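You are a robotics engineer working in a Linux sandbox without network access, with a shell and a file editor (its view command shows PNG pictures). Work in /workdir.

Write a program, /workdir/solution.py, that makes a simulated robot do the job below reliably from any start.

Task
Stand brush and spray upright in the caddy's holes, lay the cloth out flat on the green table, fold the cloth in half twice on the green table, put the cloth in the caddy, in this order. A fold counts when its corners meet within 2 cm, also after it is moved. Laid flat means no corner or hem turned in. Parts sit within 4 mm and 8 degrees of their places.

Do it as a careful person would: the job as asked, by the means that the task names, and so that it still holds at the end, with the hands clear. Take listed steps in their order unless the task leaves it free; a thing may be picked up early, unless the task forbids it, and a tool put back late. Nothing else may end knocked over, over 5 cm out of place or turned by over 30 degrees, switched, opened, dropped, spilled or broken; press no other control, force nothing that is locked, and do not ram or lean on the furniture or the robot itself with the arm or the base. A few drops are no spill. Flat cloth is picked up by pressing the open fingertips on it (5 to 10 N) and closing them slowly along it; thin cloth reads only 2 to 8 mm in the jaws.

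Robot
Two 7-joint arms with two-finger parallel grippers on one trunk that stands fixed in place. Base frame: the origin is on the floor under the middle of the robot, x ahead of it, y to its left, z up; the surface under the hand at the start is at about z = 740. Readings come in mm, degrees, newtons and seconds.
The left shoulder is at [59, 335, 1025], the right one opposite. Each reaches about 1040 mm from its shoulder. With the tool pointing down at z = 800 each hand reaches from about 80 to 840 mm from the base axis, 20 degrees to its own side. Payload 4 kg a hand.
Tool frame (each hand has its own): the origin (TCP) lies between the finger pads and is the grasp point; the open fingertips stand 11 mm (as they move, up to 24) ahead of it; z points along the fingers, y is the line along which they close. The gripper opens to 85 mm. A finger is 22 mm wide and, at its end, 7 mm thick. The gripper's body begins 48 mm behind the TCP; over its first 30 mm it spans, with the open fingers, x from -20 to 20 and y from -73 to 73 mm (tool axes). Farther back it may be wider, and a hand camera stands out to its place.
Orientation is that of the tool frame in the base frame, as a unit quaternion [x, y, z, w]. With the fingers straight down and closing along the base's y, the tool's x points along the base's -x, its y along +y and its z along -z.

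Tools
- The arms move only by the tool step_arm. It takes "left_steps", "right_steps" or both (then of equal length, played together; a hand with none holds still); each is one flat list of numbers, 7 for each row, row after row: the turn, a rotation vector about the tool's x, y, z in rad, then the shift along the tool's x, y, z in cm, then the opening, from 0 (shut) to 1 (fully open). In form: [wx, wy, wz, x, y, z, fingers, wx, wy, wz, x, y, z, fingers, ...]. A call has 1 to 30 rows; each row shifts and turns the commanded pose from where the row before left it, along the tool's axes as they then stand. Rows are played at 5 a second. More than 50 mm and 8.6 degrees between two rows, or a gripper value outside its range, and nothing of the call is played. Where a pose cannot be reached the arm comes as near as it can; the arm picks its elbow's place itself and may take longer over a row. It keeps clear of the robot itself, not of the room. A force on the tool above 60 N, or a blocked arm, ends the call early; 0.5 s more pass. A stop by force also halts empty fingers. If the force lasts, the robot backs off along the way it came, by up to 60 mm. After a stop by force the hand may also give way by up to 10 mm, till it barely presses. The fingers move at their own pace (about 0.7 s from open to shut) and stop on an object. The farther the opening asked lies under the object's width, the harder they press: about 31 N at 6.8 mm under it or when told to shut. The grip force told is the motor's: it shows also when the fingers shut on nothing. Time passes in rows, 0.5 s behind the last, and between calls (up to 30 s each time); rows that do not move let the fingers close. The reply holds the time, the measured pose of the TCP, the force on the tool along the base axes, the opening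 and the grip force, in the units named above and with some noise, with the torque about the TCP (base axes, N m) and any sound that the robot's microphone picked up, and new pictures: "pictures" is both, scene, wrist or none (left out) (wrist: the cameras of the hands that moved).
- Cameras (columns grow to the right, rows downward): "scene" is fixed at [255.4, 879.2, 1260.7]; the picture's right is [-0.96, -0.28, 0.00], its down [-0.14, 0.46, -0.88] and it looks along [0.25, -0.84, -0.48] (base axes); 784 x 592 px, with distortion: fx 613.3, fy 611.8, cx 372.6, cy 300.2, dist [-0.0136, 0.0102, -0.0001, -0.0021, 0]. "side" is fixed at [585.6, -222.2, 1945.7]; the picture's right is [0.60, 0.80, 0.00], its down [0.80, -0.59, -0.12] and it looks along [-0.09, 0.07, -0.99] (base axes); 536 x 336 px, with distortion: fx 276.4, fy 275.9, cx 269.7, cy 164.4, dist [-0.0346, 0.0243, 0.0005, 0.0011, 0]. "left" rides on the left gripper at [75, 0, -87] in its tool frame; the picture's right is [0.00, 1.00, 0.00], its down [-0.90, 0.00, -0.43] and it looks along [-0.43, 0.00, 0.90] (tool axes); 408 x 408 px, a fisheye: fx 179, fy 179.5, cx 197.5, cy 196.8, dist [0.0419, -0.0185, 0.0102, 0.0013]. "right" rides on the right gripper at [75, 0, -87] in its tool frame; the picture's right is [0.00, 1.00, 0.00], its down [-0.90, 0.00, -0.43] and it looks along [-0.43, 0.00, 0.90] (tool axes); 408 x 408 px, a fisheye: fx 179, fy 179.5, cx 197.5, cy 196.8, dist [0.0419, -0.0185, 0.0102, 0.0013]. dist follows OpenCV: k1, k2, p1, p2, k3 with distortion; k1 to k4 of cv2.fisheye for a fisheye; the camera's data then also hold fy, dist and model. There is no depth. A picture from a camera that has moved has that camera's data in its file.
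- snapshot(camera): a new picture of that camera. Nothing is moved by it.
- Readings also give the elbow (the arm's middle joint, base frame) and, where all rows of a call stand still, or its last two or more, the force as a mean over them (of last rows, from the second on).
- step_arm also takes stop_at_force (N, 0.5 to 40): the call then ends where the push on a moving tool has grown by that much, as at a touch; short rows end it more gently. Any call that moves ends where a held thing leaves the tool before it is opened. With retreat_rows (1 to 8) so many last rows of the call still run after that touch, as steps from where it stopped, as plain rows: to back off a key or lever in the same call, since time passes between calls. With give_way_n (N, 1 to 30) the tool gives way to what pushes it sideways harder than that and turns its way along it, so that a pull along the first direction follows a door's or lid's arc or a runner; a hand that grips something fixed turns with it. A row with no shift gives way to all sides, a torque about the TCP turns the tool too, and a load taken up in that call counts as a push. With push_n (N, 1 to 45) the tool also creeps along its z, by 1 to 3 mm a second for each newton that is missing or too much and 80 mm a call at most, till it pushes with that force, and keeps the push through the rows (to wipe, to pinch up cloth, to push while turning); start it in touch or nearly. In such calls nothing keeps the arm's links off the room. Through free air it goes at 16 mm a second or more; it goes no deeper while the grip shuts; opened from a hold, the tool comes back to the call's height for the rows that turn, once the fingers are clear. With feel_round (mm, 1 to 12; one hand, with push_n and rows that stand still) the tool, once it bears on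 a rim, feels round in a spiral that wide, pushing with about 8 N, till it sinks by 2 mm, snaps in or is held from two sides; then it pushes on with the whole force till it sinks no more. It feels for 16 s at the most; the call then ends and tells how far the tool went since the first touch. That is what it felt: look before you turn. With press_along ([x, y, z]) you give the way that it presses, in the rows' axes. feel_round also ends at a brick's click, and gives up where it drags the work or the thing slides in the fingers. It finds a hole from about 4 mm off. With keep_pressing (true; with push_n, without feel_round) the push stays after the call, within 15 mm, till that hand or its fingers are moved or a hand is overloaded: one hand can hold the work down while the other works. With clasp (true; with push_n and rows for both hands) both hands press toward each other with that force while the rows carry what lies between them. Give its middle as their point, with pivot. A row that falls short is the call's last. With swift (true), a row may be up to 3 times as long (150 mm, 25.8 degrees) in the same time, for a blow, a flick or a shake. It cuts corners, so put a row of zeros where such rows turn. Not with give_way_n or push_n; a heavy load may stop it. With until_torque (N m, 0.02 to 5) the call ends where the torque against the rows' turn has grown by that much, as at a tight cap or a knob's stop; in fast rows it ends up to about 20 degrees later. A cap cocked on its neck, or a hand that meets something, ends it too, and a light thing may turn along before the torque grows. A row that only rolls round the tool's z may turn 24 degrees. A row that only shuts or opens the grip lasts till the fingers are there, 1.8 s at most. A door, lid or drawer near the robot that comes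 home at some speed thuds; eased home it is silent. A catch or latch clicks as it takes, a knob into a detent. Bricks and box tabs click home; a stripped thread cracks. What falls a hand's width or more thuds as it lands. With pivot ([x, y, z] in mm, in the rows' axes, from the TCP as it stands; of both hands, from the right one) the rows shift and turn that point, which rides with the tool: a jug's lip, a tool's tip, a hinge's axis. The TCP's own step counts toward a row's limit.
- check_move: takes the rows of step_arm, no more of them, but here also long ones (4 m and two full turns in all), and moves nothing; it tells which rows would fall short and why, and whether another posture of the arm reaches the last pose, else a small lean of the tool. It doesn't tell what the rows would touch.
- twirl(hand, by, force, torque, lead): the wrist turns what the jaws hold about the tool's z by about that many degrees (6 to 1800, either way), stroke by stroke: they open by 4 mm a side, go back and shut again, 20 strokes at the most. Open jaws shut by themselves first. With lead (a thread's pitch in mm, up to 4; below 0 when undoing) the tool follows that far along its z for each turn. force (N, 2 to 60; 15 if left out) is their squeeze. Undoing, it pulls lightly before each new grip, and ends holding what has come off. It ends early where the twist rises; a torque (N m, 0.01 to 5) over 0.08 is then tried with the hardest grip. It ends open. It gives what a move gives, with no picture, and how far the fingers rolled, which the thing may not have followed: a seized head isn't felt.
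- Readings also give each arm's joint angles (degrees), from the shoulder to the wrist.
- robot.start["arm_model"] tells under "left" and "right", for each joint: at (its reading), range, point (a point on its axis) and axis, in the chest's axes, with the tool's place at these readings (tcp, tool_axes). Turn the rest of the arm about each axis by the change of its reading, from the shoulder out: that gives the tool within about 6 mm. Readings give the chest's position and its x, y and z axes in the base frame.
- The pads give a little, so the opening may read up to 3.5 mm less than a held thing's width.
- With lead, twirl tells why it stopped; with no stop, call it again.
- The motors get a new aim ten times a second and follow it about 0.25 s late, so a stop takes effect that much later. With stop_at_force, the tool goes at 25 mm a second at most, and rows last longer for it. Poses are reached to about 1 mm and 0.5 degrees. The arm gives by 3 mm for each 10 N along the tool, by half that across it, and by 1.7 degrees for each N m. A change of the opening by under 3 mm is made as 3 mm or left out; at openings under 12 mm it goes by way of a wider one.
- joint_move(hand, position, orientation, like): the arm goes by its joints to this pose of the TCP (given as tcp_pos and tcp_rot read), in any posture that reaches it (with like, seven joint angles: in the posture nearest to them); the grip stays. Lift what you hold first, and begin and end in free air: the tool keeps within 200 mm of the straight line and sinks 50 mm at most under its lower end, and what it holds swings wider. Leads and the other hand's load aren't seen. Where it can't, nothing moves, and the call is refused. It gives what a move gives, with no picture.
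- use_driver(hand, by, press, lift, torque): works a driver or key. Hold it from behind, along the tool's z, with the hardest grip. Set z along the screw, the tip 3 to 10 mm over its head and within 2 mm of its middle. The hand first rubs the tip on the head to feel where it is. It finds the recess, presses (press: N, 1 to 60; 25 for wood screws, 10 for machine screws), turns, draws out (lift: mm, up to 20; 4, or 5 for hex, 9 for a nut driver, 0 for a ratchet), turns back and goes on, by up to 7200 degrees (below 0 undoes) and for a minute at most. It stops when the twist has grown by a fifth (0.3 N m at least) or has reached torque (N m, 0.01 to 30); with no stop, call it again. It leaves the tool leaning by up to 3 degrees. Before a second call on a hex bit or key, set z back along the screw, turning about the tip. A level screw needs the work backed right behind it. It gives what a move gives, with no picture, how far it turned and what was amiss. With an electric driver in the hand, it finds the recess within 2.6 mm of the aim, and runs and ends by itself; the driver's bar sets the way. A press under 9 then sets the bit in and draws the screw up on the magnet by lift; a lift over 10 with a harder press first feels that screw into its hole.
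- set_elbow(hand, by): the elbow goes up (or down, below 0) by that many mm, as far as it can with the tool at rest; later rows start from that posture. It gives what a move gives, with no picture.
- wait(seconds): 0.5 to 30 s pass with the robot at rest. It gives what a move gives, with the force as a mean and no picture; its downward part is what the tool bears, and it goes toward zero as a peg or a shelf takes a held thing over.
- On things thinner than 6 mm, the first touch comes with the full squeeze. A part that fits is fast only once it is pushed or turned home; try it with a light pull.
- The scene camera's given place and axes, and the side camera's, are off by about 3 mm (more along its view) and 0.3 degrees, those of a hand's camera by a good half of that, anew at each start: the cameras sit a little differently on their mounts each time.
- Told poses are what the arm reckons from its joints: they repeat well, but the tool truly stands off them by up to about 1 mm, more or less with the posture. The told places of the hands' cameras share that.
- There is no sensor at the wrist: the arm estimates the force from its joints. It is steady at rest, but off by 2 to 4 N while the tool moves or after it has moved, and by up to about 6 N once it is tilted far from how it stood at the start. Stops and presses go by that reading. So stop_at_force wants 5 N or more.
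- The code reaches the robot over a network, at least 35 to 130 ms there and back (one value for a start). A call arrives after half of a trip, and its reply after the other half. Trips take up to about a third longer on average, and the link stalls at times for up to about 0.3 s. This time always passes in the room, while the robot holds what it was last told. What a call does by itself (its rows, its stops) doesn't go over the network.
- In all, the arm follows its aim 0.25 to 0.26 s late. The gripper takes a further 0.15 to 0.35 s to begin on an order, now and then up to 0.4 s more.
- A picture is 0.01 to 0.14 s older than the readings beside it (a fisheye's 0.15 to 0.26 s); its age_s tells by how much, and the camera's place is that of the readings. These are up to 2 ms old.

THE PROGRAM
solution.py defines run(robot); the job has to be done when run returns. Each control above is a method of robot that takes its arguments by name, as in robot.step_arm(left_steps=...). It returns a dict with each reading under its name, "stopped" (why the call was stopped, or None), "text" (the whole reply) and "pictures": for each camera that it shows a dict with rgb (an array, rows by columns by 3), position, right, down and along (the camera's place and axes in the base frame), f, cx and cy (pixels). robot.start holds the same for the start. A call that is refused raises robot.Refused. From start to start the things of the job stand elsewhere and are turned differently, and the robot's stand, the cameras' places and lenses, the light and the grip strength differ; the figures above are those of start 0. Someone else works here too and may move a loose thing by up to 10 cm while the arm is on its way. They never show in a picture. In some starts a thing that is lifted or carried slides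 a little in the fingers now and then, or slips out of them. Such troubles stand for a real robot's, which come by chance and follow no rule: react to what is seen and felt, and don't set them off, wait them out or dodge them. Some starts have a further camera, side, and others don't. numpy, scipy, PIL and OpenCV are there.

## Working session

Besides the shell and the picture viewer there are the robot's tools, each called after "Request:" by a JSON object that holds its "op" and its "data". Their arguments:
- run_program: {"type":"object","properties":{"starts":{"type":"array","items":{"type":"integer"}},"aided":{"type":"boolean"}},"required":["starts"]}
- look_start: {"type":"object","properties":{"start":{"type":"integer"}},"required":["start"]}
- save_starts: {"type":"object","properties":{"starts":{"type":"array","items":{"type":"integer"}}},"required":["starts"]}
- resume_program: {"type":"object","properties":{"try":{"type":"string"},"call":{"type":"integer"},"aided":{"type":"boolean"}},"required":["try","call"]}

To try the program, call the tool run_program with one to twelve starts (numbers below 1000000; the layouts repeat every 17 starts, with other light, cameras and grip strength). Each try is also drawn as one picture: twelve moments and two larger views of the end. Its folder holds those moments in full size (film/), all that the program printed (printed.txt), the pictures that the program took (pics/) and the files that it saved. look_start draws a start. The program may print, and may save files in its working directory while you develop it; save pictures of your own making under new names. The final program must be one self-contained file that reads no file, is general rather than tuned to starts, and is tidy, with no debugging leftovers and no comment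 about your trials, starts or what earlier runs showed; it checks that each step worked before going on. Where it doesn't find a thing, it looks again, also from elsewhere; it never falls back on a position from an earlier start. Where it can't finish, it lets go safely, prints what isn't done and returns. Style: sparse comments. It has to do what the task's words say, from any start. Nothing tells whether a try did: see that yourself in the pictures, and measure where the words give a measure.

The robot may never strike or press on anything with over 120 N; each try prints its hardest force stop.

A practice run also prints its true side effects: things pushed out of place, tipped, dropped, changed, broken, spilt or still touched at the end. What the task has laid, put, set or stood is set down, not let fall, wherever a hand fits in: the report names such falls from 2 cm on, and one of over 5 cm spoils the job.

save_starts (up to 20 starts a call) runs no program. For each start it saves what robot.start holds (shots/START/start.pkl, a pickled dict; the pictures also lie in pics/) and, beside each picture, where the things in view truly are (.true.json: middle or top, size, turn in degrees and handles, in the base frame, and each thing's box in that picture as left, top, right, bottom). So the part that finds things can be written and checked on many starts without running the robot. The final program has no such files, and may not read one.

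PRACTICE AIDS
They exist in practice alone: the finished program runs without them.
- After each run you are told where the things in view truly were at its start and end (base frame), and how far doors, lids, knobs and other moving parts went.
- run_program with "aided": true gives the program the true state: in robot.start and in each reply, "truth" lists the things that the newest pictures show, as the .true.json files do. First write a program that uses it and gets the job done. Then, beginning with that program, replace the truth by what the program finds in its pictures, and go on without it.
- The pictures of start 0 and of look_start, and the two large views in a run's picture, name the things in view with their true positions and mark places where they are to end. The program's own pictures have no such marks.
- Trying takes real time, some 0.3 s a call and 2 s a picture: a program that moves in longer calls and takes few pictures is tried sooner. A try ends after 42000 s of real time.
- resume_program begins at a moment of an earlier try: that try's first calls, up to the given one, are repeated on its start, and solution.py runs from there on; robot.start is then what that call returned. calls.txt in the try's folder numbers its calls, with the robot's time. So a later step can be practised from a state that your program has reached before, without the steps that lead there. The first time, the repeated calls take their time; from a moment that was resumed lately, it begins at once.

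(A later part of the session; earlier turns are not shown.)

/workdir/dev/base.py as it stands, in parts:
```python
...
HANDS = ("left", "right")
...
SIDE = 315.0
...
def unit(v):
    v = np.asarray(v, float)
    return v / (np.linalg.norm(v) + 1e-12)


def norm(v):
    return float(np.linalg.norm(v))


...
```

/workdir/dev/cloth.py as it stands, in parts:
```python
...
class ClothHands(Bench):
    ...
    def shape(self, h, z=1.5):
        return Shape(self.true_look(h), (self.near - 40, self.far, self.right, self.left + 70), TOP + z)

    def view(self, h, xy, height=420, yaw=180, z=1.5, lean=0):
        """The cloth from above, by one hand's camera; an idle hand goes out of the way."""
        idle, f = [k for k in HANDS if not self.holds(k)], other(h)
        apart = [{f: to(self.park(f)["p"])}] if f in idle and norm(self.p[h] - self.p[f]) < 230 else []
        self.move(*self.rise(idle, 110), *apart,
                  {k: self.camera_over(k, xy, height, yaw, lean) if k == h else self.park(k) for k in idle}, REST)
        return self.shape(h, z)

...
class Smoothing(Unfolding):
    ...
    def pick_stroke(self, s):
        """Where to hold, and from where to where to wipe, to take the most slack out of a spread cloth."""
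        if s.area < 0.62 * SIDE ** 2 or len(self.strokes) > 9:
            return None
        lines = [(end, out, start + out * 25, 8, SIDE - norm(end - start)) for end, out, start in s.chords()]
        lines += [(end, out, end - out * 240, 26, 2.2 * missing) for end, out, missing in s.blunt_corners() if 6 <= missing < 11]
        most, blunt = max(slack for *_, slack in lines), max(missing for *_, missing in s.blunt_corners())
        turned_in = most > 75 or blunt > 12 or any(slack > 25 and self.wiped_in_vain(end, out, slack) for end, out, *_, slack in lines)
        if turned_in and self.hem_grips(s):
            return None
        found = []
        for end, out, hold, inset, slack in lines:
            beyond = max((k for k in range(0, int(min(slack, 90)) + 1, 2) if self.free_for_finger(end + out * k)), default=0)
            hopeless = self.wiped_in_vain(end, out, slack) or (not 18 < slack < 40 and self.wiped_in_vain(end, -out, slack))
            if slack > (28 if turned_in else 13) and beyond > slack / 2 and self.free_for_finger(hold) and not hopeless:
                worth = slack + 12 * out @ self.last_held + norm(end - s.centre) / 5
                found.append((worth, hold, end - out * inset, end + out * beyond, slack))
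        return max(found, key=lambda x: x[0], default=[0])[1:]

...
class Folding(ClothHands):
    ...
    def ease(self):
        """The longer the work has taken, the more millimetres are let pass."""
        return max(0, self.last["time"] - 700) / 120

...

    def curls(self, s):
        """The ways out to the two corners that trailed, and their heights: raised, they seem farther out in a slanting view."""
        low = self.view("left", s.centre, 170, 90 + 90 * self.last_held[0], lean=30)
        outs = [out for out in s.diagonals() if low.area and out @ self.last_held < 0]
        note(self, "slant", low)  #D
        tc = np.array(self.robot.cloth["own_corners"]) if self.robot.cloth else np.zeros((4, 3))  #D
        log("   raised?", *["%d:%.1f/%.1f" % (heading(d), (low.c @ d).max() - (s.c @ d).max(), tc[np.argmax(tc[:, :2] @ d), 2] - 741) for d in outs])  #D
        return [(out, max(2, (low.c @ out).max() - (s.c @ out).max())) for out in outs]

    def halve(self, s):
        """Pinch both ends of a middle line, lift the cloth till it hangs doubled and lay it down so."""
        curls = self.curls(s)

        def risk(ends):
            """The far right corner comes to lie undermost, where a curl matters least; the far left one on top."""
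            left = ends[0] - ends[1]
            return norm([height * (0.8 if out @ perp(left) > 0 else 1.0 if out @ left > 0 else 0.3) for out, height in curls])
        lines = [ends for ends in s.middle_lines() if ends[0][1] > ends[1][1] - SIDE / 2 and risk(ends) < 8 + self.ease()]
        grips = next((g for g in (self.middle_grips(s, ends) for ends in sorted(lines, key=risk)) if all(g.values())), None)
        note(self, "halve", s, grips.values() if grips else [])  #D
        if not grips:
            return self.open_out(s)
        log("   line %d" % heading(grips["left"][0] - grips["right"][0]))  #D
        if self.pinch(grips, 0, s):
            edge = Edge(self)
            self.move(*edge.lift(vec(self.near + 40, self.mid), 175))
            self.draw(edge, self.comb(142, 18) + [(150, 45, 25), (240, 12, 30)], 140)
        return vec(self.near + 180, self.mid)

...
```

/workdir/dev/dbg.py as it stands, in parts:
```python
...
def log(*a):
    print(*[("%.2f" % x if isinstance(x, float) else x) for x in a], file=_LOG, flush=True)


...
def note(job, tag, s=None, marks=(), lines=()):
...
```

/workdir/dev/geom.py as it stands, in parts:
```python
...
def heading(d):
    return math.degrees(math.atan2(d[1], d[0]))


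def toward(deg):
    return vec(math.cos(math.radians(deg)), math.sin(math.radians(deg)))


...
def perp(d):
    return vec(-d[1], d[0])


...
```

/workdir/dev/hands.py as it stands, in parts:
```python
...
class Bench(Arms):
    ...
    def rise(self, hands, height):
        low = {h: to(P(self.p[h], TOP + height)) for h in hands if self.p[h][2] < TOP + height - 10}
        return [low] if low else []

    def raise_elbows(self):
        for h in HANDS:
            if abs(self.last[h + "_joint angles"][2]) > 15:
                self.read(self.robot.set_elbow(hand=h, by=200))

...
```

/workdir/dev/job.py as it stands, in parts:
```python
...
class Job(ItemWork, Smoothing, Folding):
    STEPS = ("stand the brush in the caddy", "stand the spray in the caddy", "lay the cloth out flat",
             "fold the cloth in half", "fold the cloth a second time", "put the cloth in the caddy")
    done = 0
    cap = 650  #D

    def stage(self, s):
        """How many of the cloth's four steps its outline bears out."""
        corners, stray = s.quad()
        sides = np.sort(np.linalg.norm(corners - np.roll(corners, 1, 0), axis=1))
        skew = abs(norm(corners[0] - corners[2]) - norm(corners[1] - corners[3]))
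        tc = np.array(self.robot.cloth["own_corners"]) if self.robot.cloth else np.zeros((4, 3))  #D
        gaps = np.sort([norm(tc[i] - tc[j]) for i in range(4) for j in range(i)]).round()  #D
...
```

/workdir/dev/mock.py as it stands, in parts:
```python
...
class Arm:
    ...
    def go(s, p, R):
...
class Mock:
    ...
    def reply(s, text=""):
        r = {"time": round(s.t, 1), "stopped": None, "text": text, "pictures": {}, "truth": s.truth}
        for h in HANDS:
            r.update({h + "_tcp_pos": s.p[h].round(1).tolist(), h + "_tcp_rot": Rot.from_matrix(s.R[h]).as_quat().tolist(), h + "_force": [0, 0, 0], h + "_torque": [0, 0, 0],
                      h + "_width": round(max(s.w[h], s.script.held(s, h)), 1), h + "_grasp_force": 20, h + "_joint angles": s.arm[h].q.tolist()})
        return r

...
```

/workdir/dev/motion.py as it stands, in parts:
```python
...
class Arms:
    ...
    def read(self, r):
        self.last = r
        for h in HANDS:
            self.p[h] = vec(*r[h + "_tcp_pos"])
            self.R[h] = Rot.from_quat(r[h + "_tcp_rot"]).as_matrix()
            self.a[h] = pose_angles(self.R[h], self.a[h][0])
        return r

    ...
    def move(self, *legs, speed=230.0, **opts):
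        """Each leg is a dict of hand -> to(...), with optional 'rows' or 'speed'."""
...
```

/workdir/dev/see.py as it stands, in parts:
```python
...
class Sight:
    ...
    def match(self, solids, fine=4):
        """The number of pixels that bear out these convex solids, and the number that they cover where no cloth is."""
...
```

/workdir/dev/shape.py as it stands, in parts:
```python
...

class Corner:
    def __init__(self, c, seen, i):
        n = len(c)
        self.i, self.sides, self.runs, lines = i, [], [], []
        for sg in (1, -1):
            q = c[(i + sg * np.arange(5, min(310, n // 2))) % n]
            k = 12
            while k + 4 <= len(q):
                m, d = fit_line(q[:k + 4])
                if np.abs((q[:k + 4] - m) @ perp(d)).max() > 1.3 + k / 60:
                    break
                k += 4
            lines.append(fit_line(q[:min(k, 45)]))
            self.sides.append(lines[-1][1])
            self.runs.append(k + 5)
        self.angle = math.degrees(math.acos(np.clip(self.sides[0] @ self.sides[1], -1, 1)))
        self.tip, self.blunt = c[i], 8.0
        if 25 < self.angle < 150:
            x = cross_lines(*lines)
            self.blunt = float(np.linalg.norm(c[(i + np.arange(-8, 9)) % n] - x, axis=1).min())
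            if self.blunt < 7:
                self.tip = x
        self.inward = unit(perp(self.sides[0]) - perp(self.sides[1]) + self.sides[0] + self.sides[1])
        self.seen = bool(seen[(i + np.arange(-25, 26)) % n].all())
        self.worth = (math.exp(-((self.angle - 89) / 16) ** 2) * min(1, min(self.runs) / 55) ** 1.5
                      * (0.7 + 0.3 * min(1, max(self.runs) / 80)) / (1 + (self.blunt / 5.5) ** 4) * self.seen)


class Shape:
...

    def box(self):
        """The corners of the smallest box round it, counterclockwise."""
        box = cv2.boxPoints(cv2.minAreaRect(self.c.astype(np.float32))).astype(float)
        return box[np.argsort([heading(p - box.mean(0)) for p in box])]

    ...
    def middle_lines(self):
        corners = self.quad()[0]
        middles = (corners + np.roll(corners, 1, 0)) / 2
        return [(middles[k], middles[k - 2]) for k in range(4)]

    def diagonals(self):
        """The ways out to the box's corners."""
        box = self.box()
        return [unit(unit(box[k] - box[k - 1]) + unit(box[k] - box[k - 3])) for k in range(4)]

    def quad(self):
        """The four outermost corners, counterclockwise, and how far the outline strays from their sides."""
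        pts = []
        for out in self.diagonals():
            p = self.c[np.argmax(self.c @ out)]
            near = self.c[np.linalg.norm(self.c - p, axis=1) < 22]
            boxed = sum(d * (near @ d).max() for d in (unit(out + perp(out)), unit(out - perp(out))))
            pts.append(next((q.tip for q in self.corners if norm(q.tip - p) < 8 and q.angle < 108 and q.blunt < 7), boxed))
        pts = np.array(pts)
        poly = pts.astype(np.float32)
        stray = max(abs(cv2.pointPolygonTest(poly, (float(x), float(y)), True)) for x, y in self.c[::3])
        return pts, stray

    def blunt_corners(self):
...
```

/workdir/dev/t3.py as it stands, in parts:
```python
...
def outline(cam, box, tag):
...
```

```bash
cd /workdir; python3 - <<'E'
p='dev/cloth.py'
s=open(p).read()
a=s.index("    def curls(self, s):"); b=s.index("        grips = next((g for g in (self.middle_grips")
s=s[:a]+'''    def curls(self, s):
        """For each corner the way out and its height: raised, it seems farther out in a low, slanting view."""
        found = []
        for yaw in (0, 180):
            low = self.view("left", s.centre, 140, yaw, lean=30)
            found += [(out, low.outreach(s, out)) for out in s.diagonals() if low.area and out @ toward(yaw) > 0]
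            note(self, "slant", low)  #D
        tc = np.array(self.robot.cloth["own_corners"]) if self.robot.cloth else np.zeros((4, 3))  #D
        log("   raised?", *["%d:%.1f/%.1f" % (heading(d), z, tc[np.argmax(tc[:, :2] @ d), 2] - 741) for d, z in found])  #D
        self.move(*self.rise(HANDS, 200))
        self.raise_elbows()
        return found

    def halve(self, s):
        """Pinch both ends of a middle line, lift the cloth till it hangs doubled and lay it down so."""
        curls = self.curls(s)

        def risk(ends):
            """The far left corner comes to lie on top, where a curl matters most; the far right one undermost."""
            left = unit(ends[0] - ends[1])
            shares = [(0.42 if out @ perp(left) > 0 else 1.0 if out @ left > 0 else 0.15) * max(1.5, height) for out, height in curls]
            return norm(shares) - 0.3 * left[1]
        lines = [ends for ends in s.middle_lines() if ends[0][1] > ends[1][1] - SIDE / 2 and risk(ends) < 5.5 + self.ease()]
'''+s[b:]
s=s.replace("""        if s.area < 0.62 * SIDE ** 2 or len(self.strokes) > 9:
""","""        if s.area < 0.62 * SIDE ** 2 or len(self.strokes) > (9 if s.area > 0.8 * SIDE ** 2 else 1):
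""")
open(p,'w').write(s)
p='dev/shape.py'
s=open(p).read()
s=s.replace('''    def box(self):
''','''    def outreach(self, earlier, out):
        """How much farther out a corner lies than in an earlier outline, measured against the hems beside it."""
        tip = earlier.c[np.argmax(earlier.c @ out)]
        hems = [p for p in earlier.c if 30 < norm(p - tip) < 120]
        return (self.c @ out).max() - tip @ out - math.sqrt(2) * np.percentile([depth_in(self.c, p) for p in hems], 25)

    def box(self):
''')
s=s.replace('''        poly = pts.astype(np.float32)
        stray = max(abs(cv2.pointPolygonTest(poly, (float(x), float(y)), True)) for x, y in self.c[::3])
        return pts, stray
''','''        return pts, max(abs(depth_in(pts, p)) for p in self.c[::3])
''')
s=s.replace('''class Corner:
''','''def depth_in(outline, p):
    return cv2.pointPolygonTest(outline.astype(np.float32), (float(p[0]), float(p[1])), True)


class Corner:
''')
open(p,'w').write(s)
E
grep -n "last_held" dev/cloth.py dev/job.py; sed -n 1,30p dev/mock7.py >/dev/null; cat >> dev/mock.py <<'E'

    def set_elbow(s, hand, by):
        a = s.arm[hand]
        for _ in range(12):
            a.q[2] *= 0.7
            a.go(s.p[hand], s.R[hand])
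        s.t += 2
        return s.reply()
E
./mk.sh base.py motion.py geom.py shape.py see.py hang.py dbg.py hands.py items.py cloth.py job.py
for a in "0 s 0" "15 s 0" "5 a 0" "11 r 1" "1 n 0" "13 a 0" "3 s 1"; do python3 dev/mock7.py $a; grep -E "line|raised" /tmp/mk_start0/log.txt; done; grep -h set_elbow runs/050_start*/calls.txt | head -5; grep -h "'by'" runs/050_start*/log.txt | cut -c1-300 | head
```

```text
dev/cloth.py:33:    camera_error, doubted, last_held = vec(0, 0, 0), False, vec(1, 0)
dev/cloth.py:224:        self.last_held, self.strokes = vec(way, 0), ()
dev/cloth.py:278:                worth = p.worth * q.worth + 0.1 * way + 0.2 * perp(d) @ self.last_held - max(0, SIDE - 4 - length) / 60
dev/cloth.py:335:                worth = slack + 12 * out @ self.last_held + norm(end - s.centre) / 5
ok
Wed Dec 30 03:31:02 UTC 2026
table [535.0, -40.0, 740.0] t 237.8
first hang tentA wipe relay1 wipe slant slant halve quarter overhang stow overhang JOINT MOVE left [ 28.   5.  32. 103.  -3.  73. -56.] end4 
   raised? -43:-1.0/-741.0 46:-0.6/-741.0 -133:-0.7/-741.0 136:0.6/-741.0
   line 91
table [535.0, 10.0, 740.0] t 238.8
first hang tentA wipe relay1 wipe JOINT MOVE left [-57.  12. -59. 100.  11.  74. -65.] slant slant halve quarter overhang JOINT MOVE left [ 57.  37. 107. 103. -35.  89.  -6.] stow overhang JOINT MOVE left [-12.   6.  -5. 101.   1.  73. -53.] end4 
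   raised? -43:-0.7/-741.0 46:0.8/-741.0 -133:0.7/-741.0 136:0.5/-741.0
   line 91
table [535.0, -140.0, 740.0] t 229.6
first hang tentA wipe relay-1 wipe slant slant halve quarter overhang stow overhang end4 
   raised? -42:-1.0/-741.0 47:1.3/-741.0 -132:0.2/-741.0 137:0.2/-741.0
   line 91
table [635.0, -90.0, 740.0] t 238.0
first hang tentB wipe relay-1 wipe       #56 t=110.4  MOCK row 10 arms gap 24
slant slant halve quarter overhang stow overhang end4 
   raised? -43:-0.4/-741.0 46:-0.7/-741.0 -133:-0.3/-741.0 136:0.5/-741.0
   line 91
table [585.0, 10.0, 740.0] t 231.4
first hang tentA wipe relay1 wipe slant slant halve quarter overhang JOINT MOVE left [ 45.  58. 125. 103. -48. 110.  16.] stow overhang end4 
   raised? -43:-0.3/-741.0 46:-0.5/-741.0 -133:-0.7/-741.0 136:-0.5/-741.0
   line 91
table [585.0, -90.0, 740.0] t 226.6
first hang tentA wipe relay-1 wipe slant slant halve quarter overhang stow overhang end4 
   raised? -43:-0.6/-741.0 46:-0.5/-741.0 -133:-0.7/-741.0 136:0.5/-741.0
   line 91
table [585.0, -40.0, 740.0] t 236.8
first hang tentB wipe JOINT MOVE right [-52.  13. -63. 101.  12.  74. -73.] relay1 wipe JOINT MOVE left [ 68.  26.  98. 104. -26.  81. -25.] slant slant halve quarter overhang stow overhang JOINT MOVE left [ 52.  59. 126. 103. -48. 111.  10.] end4 
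   raised? -43:-0.1/-741.0 46:-0.6/-741.0 -133:-0.5/-741.0 136:0.1/-741.0
   line 91
1 1.5 s set_elbow
2 2.8 s set_elbow
1 0.9 s set_elbow
2 3.2 s set_elbow
1 1.4 s set_elbow
  #1 t=1.5 {'hand': 'left', 'by': 200} | l [528.6, 337.8, 1010.5] F[-1.6, 0.1, -1.1] w85.3 g0.0 j[-21, 27, -30, 83, 14, 74, 169] left hand out of reach, approached as far as the arm can: row 1
  #2 t=2.8 {'hand': 'right', 'by': 200} | r [440.2, -129.3, 1042.6] F[1.2, -0.4, -1.1] w85.3 g0.0 j[10, 19, -24, 86, 8, 77, 145] right hand out of reach, approached as far as the arm can: row 1
  #1 t=0.9 {'hand': 'left', 'by': 200} | l [437.5, 141.4, 1068.4] F[-0.1, 0.0, 0.0] w85.3 g0.0 j[4, 18, -31, 83, 9, 81, 145] left hand out of reach, approached as far as the arm can: row 1
  #2 t=3.2 {'hand': 'right', 'by': 200} | r [552.1, -296.7, 991.3] F[1.0, 1.2, 0.2] w85.3 g0.1 j[-4, 28, -12, 80, 6, 72, 171] right hand out of reach, approached as far as the arm can: row 1
  #1 t=1.4 {'hand': 'left', 'by': 200} | l [436.0, 146.8, 1064.0] F[0.3, -0.1, -0.1] w85.3 g0.1 j[6, 17, -28, 85, 8, 80, 146] left hand out of reach, approached as far as the arm can: row 1
  #2 t=4.3 {'hand': 'right', 'by': 200} | r [485.1, -245.0, 1037.1] F[0.1, 0.1, -0.3] w85.3 g0.0 j[6, 18, -7, 86, 2, 76, 167] right hand out of reach, approached as far as the arm can: row 1
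  #1 t=1.6 {'hand': 'left', 'by': 200} | l [502.9, 205.5, 1020.4] F[-1.4, 0.3, 0.6] w85.2 g0.0 j[-2, 24, -27, 83, 11, 75, 155] left hand out of reach, approached as far as the arm can: row 1
  #2 t=2.4 {'hand': 'right', 'by': 200} | r [448.0, -102.4, 1065.2] F[0.0, -0.1, -1.5] w85.2 g0.1 j[13, 22, -26, 79, 10, 82, 141] right hand out of reach, approached as far as the arm can: row 1
  #1 t=1.2 {'hand': 'left', 'by': 200} | l [517.4, 166.2, 1003.2] F[-0.4, 0.5, -0.6] w85.2 g0.1 j[6, 28, -22, 80, 11, 74, 151] left hand out of reach, approached as far as the arm can: row 1
  #1 t=1.4 {'hand': 'left', 'by': 200} | l [482.3, 251.6, 1000.8] F[0.2, 1.1, 2.6] w85.3 g0.1 j[-5, 20, -21, 92, 8, 69, 162] left hand out of reach, approached as far as the arm can: row 1
```

```bash
cd /workdir; python3 - <<'E'
import glob,re,collections
st=collections.defaultdict(list)
for f in sorted(glob.glob('/workdir/runs/0[45][0-9]_start*/log.txt')):
    if int(f.split('/')[-2][:3])<49: continue
    ev=[]
    for l in open(f):
        m=re.search(r'stage\? area (\S+)',l)
        if m: ev.append(float(m.group(1)))
        m=re.match(r'== \d+ (\S+)',l)
        if m and m.group(1)!='wipe': ev.append(m.group(1))
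    for i,e in enumerate(ev):
        if e in('tentA','tentB'):
            nxt=ev[i+1]
            after=next((x for x in ev[i+1:] if isinstance(x,str)),None)
            st[e].append('none' if nxt=='hang' else after)
for k,v in st.items(): print(k,len(v),collections.Counter(v))
E
for d in runs/049_start* runs/050_start*; do echo -n "${d: -3}:$(grep 'end real' $d/log.txt | awk '{printf "%d",$5}') "; done
```

```text
tentB 28 Counter({'relay-1': 13, 'first': 8, 'none': 6, 'relay1': 1})
tentA 26 Counter({'none': 7, 'first': 7, 'slant': 6, 'relay1': 5, 'relay-1': 1})
105:411 106:437 107:346 108:373 109:407 110:744 111:654 112:723 113:338 114:314 115:598 116:536 117:369 118:284 119:424 120:486 121:411 122:582 123:369 124:506 125:458 126:482 127:377 128:578 
```

```bash
cd /workdir; sed -i '/job.doubling = 1 if K % 2/d' dev/job.py; sed -i 's/    cap = 650  #D/    cap = 900  #D/' dev/job.py; ./mk.sh base.py motion.py geom.py shape.py see.py hang.py dbg.py hands.py items.py cloth.py job.py
```

```text
ok
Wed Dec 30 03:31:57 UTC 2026
```

Request:
{"op": "run_program", "data": {"starts": [129,130,131,132,133,134,135,136,137,138,139,140], "aided": true}}

```text
start 129: the program ran to its end; ended at 430 s after 206 calls; force stops 0; side effects: none; picture: runs/051_start129/film.png
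truly, at the start (base frame, mm): dusting brush middle [632.0, -329.0, 797.0], turned -90.0 degrees; screen spray middle [585.0, -254.0, 796.0], turned 87.0 degrees; cloth middle [387.0, 200.0, 759.0], its own corners [[480.0, 146.0, 742.0], [399.0, 171.0, 741.0], [281.0, 215.0, 741.0], [454.0, 185.0, 768.0]], 19% lying open; green table top [535.0, -40.0, 740.0], turned -90.0 degrees; caddy top [345.0, -330.0, 744.0], turned -90.0 degrees; caddy middle [370.0, -330.0, 757.0], turned -90.0 degrees
truly, at the end (base frame, mm): dusting brush middle [478.0, -291.0, 801.0], turned -100.0 degrees; screen spray middle [478.0, -370.0, 800.0], turned 77.0 degrees; cloth middle [345.0, -325.0, 748.0], its own corners [[270.0, -247.0, 753.0], [278.0, -257.0, 755.0], [274.0, -244.0, 745.0], [272.0, -245.0, 751.0]], 26% lying open; green table top [535.0, -40.0, 740.0], turned -90.0 degrees; caddy top [345.0, -330.0, 744.0], turned -90.0 degrees; caddy middle [370.0, -330.0, 757.0], turned -90.0 degrees

start 130: the program ran to its end; ended at 300 s after 151 calls; force stops 0; side effects: none; picture: runs/051_start130/film.png
truly, at the start (base frame, mm): dusting brush middle [723.0, -473.0, 797.0], turned -79.0 degrees; screen spray middle [576.0, -160.0, 796.0], turned 149.0 degrees; cloth middle [518.0, 238.0, 762.0], its own corners [[616.0, 194.0, 743.0], [528.0, 211.0, 741.0], [440.0, 223.0, 745.0], [588.0, 198.0, 758.0]], 19% lying open; green table top [635.0, -90.0, 740.0], turned -90.0 degrees; caddy top [445.0, -380.0, 744.0], turned -90.0 degrees; caddy middle [470.0, -380.0, 757.0], turned -90.0 degrees
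truly, at the end (base frame, mm): dusting brush middle [578.0, -340.0, 801.0], turned -79.0 degrees; screen spray middle [578.0, -421.0, 800.0], turned 149.0 degrees; cloth middle [444.0, -375.0, 748.0], its own corners [[370.0, -296.0, 745.0], [375.0, -299.0, 747.0], [371.0, -298.0, 750.0], [376.0, -294.0, 745.0]], 25% lying open; green table top [635.0, -90.0, 740.0], turned -90.0 degrees; caddy top [445.0, -380.0, 744.0], turned -90.0 degrees; caddy middle [470.0, -380.0, 757.0], turned -90.0 degrees

start 131: the program ran to its end; ended at 878 s after 399 calls; force stops 0; side effects: none; picture: runs/051_start131/film.png
truly, at the start (base frame, mm): dusting brush middle [755.0, -209.0, 797.0], turned 45.0 degrees; screen spray middle [604.0, -255.0, 796.0], turned 133.0 degrees; cloth middle [339.0, 197.0, 759.0], its own corners [[433.0, 142.0, 741.0], [360.0, 154.0, 741.0], [239.0, 211.0, 745.0], [413.0, 182.0, 767.0]], 20% lying open; green table top [535.0, -40.0, 740.0], turned -90.0 degrees; caddy top [345.0, -330.0, 744.0], turned -90.0 degrees; spam tile middle [500.0, -798.0, 811.0], turned -90.0 degrees; fake review tile middle [425.0, -829.0, 789.0], turned -90.0 degrees; complaint tile middle [500.0, -860.0, 811.0], turned -90.0 degrees; spam tile middle [425.0, -891.0, 789.0], turned -90.0 degrees; fake review tile middle [500.0, -922.0, 811.0], turned -90.0 degrees; complaint tile middle [425.0, -953.0, 789.0], turned -90.0 degrees; spam tile middle [500.0, -984.0, 811.0], turned -90.0 degrees; caddy middle [370.0, -330.0, 757.0], turned -90.0 degrees; leaflet middle [714.0, -885.0, 873.0], turned -90.0 degrees
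truly, at the end (base frame, mm): dusting brush middle [479.0, -289.0, 801.0], turned 5.0 degrees; screen spray middle [478.0, -370.0, 800.0], turned 133.0 degrees; cloth middle [348.0, -322.0, 749.0], its own corners [[274.0, -255.0, 755.0], [276.0, -244.0, 745.0], [270.0, -246.0, 749.0], [271.0, -250.0, 750.0]], 25% lying open; green table top [535.0, -40.0, 740.0], turned -90.0 degrees; caddy top [345.0, -330.0, 744.0], turned -90.0 degrees; caddy middle [370.0, -330.0, 757.0], turned -90.0 degrees

start 132: the program ran to its end; ended at 393 s after 190 calls; force stops 0; side effects: none; picture: runs/051_start132/film.png
truly, at the start (base frame, mm): dusting brush middle [662.0, -247.0, 797.0], turned 139.0 degrees; screen spray middle [769.0, -431.0, 796.0], turned -50.0 degrees; cloth middle [489.0, 192.0, 760.0], its own corners [[577.0, 162.0, 741.0], [493.0, 193.0, 741.0], [431.0, 148.0, 741.0], [575.0, 160.0, 743.0]], 18% lying open; green table top [585.0, -90.0, 740.0], turned -90.0 degrees; caddy top [395.0, -380.0, 744.0], turned -90.0 degrees; fake review tile middle [475.0, -879.0, 789.0], turned -90.0 degrees; spam tile middle [550.0, -848.0, 811.0], turned -90.0 degrees; complaint tile middle [550.0, -910.0, 811.0], turned -90.0 degrees; spam tile middle [475.0, -941.0, 789.0], turned -90.0 degrees; fake review tile middle [550.0, -972.0, 811.0], turned -90.0 degrees; complaint tile middle [475.0, -1003.0, 789.0], turned -90.0 degrees; caddy middle [420.0, -380.0, 757.0], turned -90.0 degrees; spam tile middle [550.0, -1034.0, 811.0], turned -90.0 degrees
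truly, at the end (base frame, mm): dusting brush middle [528.0, -340.0, 801.0], turned 139.0 degrees; screen spray middle [527.0, -421.0, 800.0], turned 0.0 degrees; cloth middle [391.0, -375.0, 749.0], its own corners [[321.0, -295.0, 746.0], [326.0, -295.0, 747.0], [323.0, -292.0, 752.0], [325.0, -295.0, 754.0]], 25% lying open; green table top [585.0, -90.0, 740.0], turned -90.0 degrees; caddy top [395.0, -380.0, 744.0], turned -90.0 degrees; caddy middle [420.0, -380.0, 757.0], turned -90.0 degrees
truly, parts that move: door lever turns from 0 (shut) to 40 (open) degrees: -0 at the start, -0 to -0 on the way, -0 at the end

start 133: the program ran to its end; ended at 910 s after 389 calls; force stops 0; side effects: none; picture: runs/051_start133/film.png
truly, at the start (base frame, mm): dusting brush middle [618.0, -302.0, 797.0], turned -117.0 degrees; screen spray middle [629.0, -483.0, 796.0], turned 160.0 degrees; cloth middle [357.0, 169.0, 758.0], its own corners [[446.0, 123.0, 741.0], [355.0, 143.0, 741.0], [292.0, 143.0, 749.0], [425.0, 87.0, 741.0]], 21% lying open; green table top [535.0, -90.0, 740.0], turned -90.0 degrees; caddy top [345.0, -380.0, 744.0], turned -90.0 degrees; caddy middle [370.0, -380.0, 757.0], turned -90.0 degrees
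truly, at the end (base frame, mm): dusting brush middle [478.0, -340.0, 801.0], turned -117.0 degrees; screen spray middle [477.0, -420.0, 800.0], turned 161.0 degrees; cloth middle [416.0, 24.0, 744.0], its own corners [[243.0, -111.0, 746.0], [535.0, -137.0, 749.0], [517.0, 155.0, 754.0], [335.0, 127.0, 741.0]], 82% lying open; green table top [535.0, -90.0, 740.0], turned -90.0 degrees; caddy top [345.0, -380.0, 744.0], turned -90.0 degrees; caddy middle [370.0, -380.0, 757.0], turned -90.0 degrees
truly, parts that move: door lever turns from 0 (shut) to 40 (open) degrees: -0 at the start, -0 to -0 on the way, -0 at the end
Stopped, as cap. Not done: lay the cloth out flat; fold the cloth in half; fold the cloth a second time; put the cloth in the caddy.

start 134: the program ran to its end; ended at 23 s after 24 calls; force stops 0; side effects: none; picture: runs/051_start134/film.png
truly, at the start (base frame, mm): dusting brush middle [623.0, -337.0, 797.0], turned 111.0 degrees; screen spray middle [591.0, -193.0, 796.0], turned 148.0 degrees; cloth middle [383.0, 268.0, 760.0], its own corners [[466.0, 196.0, 741.0], [393.0, 218.0, 741.0], [302.0, 306.0, 741.0], [442.0, 239.0, 767.0]], 18% lying open; green table top [535.0, 10.0, 740.0], turned -90.0 degrees; caddy top [345.0, -280.0, 744.0], turned -90.0 degrees; caddy middle [370.0, -280.0, 757.0], turned -90.0 degrees
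truly, at the end (base frame, mm): dusting brush middle [623.0, -337.0, 797.0], turned 111.0 degrees; screen spray middle [591.0, -193.0, 796.0], turned 148.0 degrees; cloth middle [383.0, 268.0, 760.0], its own corners [[466.0, 196.0, 741.0], [393.0, 218.0, 741.0], [302.0, 306.0, 741.0], [442.0, 239.0, 767.0]], 18% lying open; green table top [535.0, 10.0, 740.0], turned -90.0 degrees; caddy top [345.0, -280.0, 744.0], turned -90.0 degrees; caddy middle [370.0, -280.0, 757.0], turned -90.0 degrees
Stopped, as the brush is not to be seen. Not done: stand the brush in the caddy; stand the spray in the caddy; lay the cloth out flat; fold the cloth in half; fold the cloth a second time; put the cloth in the caddy.

start 135: the program ran to its end; ended at 668 s after 305 calls; force stops 0; side effects: none; picture: runs/051_start135/film.png
truly, at the start (base frame, mm): dusting brush middle [644.0, -338.0, 797.0], turned 18.0 degrees; screen spray middle [710.0, -269.0, 796.0], turned -138.0 degrees; cloth middle [408.0, 136.0, 763.0], its own corners [[513.0, 99.0, 741.0], [435.0, 93.0, 742.0], [324.0, 124.0, 745.0], [481.0, 103.0, 762.0]], 19% lying open; green table top [585.0, -90.0, 740.0], turned -90.0 degrees; caddy top [395.0, -380.0, 744.0], turned -90.0 degrees; spam tile middle [550.0, -848.0, 811.0], turned -90.0 degrees; fake review tile middle [475.0, -879.0, 789.0], turned -90.0 degrees; complaint tile middle [550.0, -910.0, 811.0], turned -90.0 degrees; spam tile middle [475.0, -941.0, 789.0], turned -90.0 degrees; fake review tile middle [550.0, -972.0, 811.0], turned -90.0 degrees; complaint tile middle [475.0, -1003.0, 789.0], turned -90.0 degrees; caddy middle [420.0, -380.0, 757.0], turned -90.0 degrees
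truly, at the end (base frame, mm): dusting brush middle [528.0, -340.0, 801.0], turned 18.0 degrees; screen spray middle [528.0, -419.0, 800.0], turned -137.0 degrees; cloth middle [393.0, -372.0, 749.0], its own corners [[319.0, -296.0, 745.0], [323.0, -295.0, 752.0], [319.0, -296.0, 758.0], [326.0, -295.0, 745.0]], 25% lying open; green table top [585.0, -90.0, 740.0], turned -90.0 degrees; caddy top [395.0, -380.0, 744.0], turned -90.0 degrees; caddy middle [420.0, -380.0, 757.0], turned -90.0 degrees

start 136: the program ran to its end; ended at 157 s after 84 calls; force stops 0; side effects: none; picture: runs/051_start136/film.png
truly, at the start (base frame, mm): dusting brush middle [624.0, -362.0, 797.0], turned -32.0 degrees; screen spray middle [603.0, -174.0, 796.0], turned -44.0 degrees; cloth middle [433.0, 192.0, 757.0], its own corners [[493.0, 81.0, 741.0], [446.0, 158.0, 741.0], [357.0, 249.0, 741.0], [337.0, 211.0, 741.0]], 23% lying open; green table top [535.0, -40.0, 740.0], turned -90.0 degrees; caddy top [345.0, -330.0, 744.0], turned -90.0 degrees; spam tile middle [500.0, -798.0, 811.0], turned -90.0 degrees; fake review tile middle [425.0, -829.0, 789.0], turned -90.0 degrees; caddy middle [370.0, -330.0, 757.0], turned -90.0 degrees; complaint tile middle [500.0, -860.0, 811.0], turned -90.0 degrees; spam tile middle [425.0, -891.0, 789.0], turned -90.0 degrees
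truly, at the end (base frame, mm): dusting brush middle [595.0, -51.0, 755.0], turned -62.0 degrees; screen spray middle [688.0, -179.0, 757.0], turned 11.0 degrees; cloth middle [433.0, 192.0, 757.0], its own corners [[493.0, 81.0, 741.0], [446.0, 158.0, 741.0], [357.0, 249.0, 741.0], [337.0, 211.0, 741.0]], 23% lying open; green table top [535.0, -40.0, 740.0], turned -90.0 degrees; caddy top [395.0, -328.0, 744.0], turned -92.0 degrees; caddy middle [420.0, -329.0, 757.0], turned -92.0 degrees
Stopped, as the spray does not stand in its hole. Not done: stand the spray in the caddy; lay the cloth out flat; fold the cloth in half; fold the cloth a second time; put the cloth in the caddy.

start 137: the program ran to its end; ended at 441 s after 200 calls; force stops 0; side effects: none; picture: runs/051_start137/film.png
truly, at the start (base frame, mm): dusting brush middle [650.0, -321.0, 797.0], turned 13.0 degrees; screen spray middle [537.0, -112.0, 796.0], turned 64.0 degrees; cloth middle [494.0, 246.0, 760.0], its own corners [[580.0, 186.0, 743.0], [504.0, 200.0, 741.0], [405.0, 323.0, 741.0], [544.0, 233.0, 783.0]], 16% lying open; green table top [585.0, 10.0, 740.0], turned -90.0 degrees; caddy top [395.0, -280.0, 744.0], turned -90.0 degrees; caddy middle [420.0, -280.0, 757.0], turned -90.0 degrees
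truly, at the end (base frame, mm): dusting brush middle [528.0, -240.0, 801.0], turned 13.0 degrees; screen spray middle [527.0, -320.0, 800.0], turned 63.0 degrees; cloth middle [393.0, -272.0, 748.0], its own corners [[319.0, -195.0, 749.0], [321.0, -198.0, 750.0], [322.0, -202.0, 756.0], [321.0, -191.0, 745.0]], 26% lying open; green table top [585.0, 10.0, 740.0], turned -90.0 degrees; caddy top [395.0, -280.0, 744.0], turned -90.0 degrees; caddy middle [420.0, -280.0, 757.0], turned -90.0 degrees

start 138: the program ran to its end; ended at 325 s after 157 calls; force stops 0; side effects: none; picture: runs/051_start138/film.png
truly, at the start (base frame, mm): dusting brush middle [691.0, -323.0, 797.0], turned 106.0 degrees; screen spray middle [584.0, -273.0, 796.0], turned -128.0 degrees; cloth middle [497.0, 200.0, 756.0], its own corners [[593.0, 172.0, 742.0], [503.0, 159.0, 741.0], [396.0, 245.0, 741.0], [568.0, 209.0, 741.0]], 18% lying open; green table top [535.0, -40.0, 740.0], turned -90.0 degrees; caddy top [345.0, -330.0, 744.0], turned -90.0 degrees; spam tile middle [500.0, -798.0, 811.0], turned -90.0 degrees; fake review tile middle [425.0, -829.0, 789.0], turned -90.0 degrees; complaint tile middle [500.0, -860.0, 811.0], turned -90.0 degrees; spam tile middle [425.0, -891.0, 789.0], turned -90.0 degrees; fake review tile middle [500.0, -922.0, 811.0], turned -90.0 degrees; complaint tile middle [425.0, -953.0, 789.0], turned -90.0 degrees; spam tile middle [500.0, -984.0, 811.0], turned -90.0 degrees; leaflet middle [714.0, -885.0, 873.0], turned -90.0 degrees; caddy middle [370.0, -330.0, 757.0], turned -90.0 degrees
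truly, at the end (base frame, mm): dusting brush middle [478.0, -291.0, 801.0], turned 117.0 degrees; screen spray middle [478.0, -371.0, 800.0], turned -139.0 degrees; cloth middle [347.0, -323.0, 748.0], its own corners [[273.0, -245.0, 756.0], [282.0, -250.0, 756.0], [275.0, -244.0, 747.0], [276.0, -246.0, 749.0]], 26% lying open; green table top [535.0, -40.0, 740.0], turned -90.0 degrees; caddy top [345.0, -330.0, 744.0], turned -90.0 degrees; caddy middle [370.0, -330.0, 757.0], turned -90.0 degrees

start 139: the program ran to its end; ended at 316 s after 155 calls; force stops 0; side effects: none; picture: runs/051_start139/film.png
truly, at the start (base frame, mm): dusting brush middle [554.0, -159.0, 797.0], turned 125.0 degrees; screen spray middle [685.0, -392.0, 796.0], turned 85.0 degrees; cloth middle [442.0, 191.0, 757.0], its own corners [[510.0, 79.0, 742.0], [457.0, 149.0, 741.0], [359.0, 208.0, 741.0], [352.0, 239.0, 741.0]], 23% lying open; green table top [585.0, -40.0, 740.0], turned -90.0 degrees; caddy top [395.0, -330.0, 744.0], turned -90.0 degrees; spam tile middle [550.0, -798.0, 811.0], turned -90.0 degrees; fake review tile middle [475.0, -829.0, 789.0], turned -90.0 degrees; complaint tile middle [550.0, -860.0, 811.0], turned -90.0 degrees; spam tile middle [475.0, -891.0, 789.0], turned -90.0 degrees; fake review tile middle [550.0, -922.0, 811.0], turned -90.0 degrees; complaint tile middle [475.0, -953.0, 789.0], turned -90.0 degrees; spam tile middle [550.0, -984.0, 811.0], turned -90.0 degrees; caddy middle [420.0, -330.0, 757.0], turned -90.0 degrees
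truly, at the end (base frame, mm): dusting brush middle [528.0, -290.0, 801.0], turned 125.0 degrees; screen spray middle [527.0, -369.0, 800.0], turned 84.0 degrees; cloth middle [397.0, -326.0, 749.0], its own corners [[322.0, -250.0, 748.0], [323.0, -256.0, 747.0], [323.0, -243.0, 745.0], [330.0, -251.0, 750.0]], 26% lying open; green table top [585.0, -40.0, 740.0], turned -90.0 degrees; caddy top [395.0, -330.0, 744.0], turned -90.0 degrees; caddy middle [420.0, -330.0, 757.0], turned -90.0 degrees

start 140: the program ran to its end; ended at 383 s after 180 calls; force stops 0; side effects: none; picture: runs/051_start140/film.png
truly, at the start (base frame, mm): dusting brush middle [684.0, -301.0, 797.0], turned -130.0 degrees; screen spray middle [658.0, -238.0, 796.0], turned 8.0 degrees; cloth middle [482.0, 248.0, 760.0], its own corners [[551.0, 153.0, 741.0], [495.0, 221.0, 741.0], [380.0, 277.0, 741.0], [525.0, 204.0, 772.0]], 19% lying open; green table top [585.0, -40.0, 740.0], turned -90.0 degrees; caddy top [395.0, -330.0, 744.0], turned -90.0 degrees; spam tile middle [550.0, -798.0, 811.0], turned -90.0 degrees; fake review tile middle [475.0, -829.0, 789.0], turned -90.0 degrees; complaint tile middle [550.0, -860.0, 811.0], turned -90.0 degrees; spam tile middle [475.0, -891.0, 789.0], turned -90.0 degrees; fake review tile middle [550.0, -922.0, 811.0], turned -90.0 degrees; complaint tile middle [475.0, -953.0, 789.0], turned -90.0 degrees; spam tile middle [550.0, -984.0, 811.0], turned -90.0 degrees; caddy middle [420.0, -330.0, 757.0], turned -90.0 degrees
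truly, at the end (base frame, mm): dusting brush middle [527.0, -291.0, 801.0], turned -149.0 degrees; screen spray middle [528.0, -369.0, 800.0], turned 9.0 degrees; cloth middle [394.0, -328.0, 748.0], its own corners [[321.0, -249.0, 747.0], [331.0, -250.0, 746.0], [320.0, -252.0, 751.0], [323.0, -250.0, 751.0]], 26% lying open; green table top [585.0, -40.0, 740.0], turned -90.0 degrees; caddy top [395.0, -330.0, 744.0], turned -90.0 degrees; caddy middle [420.0, -330.0, 757.0], turned -90.0 degrees
```

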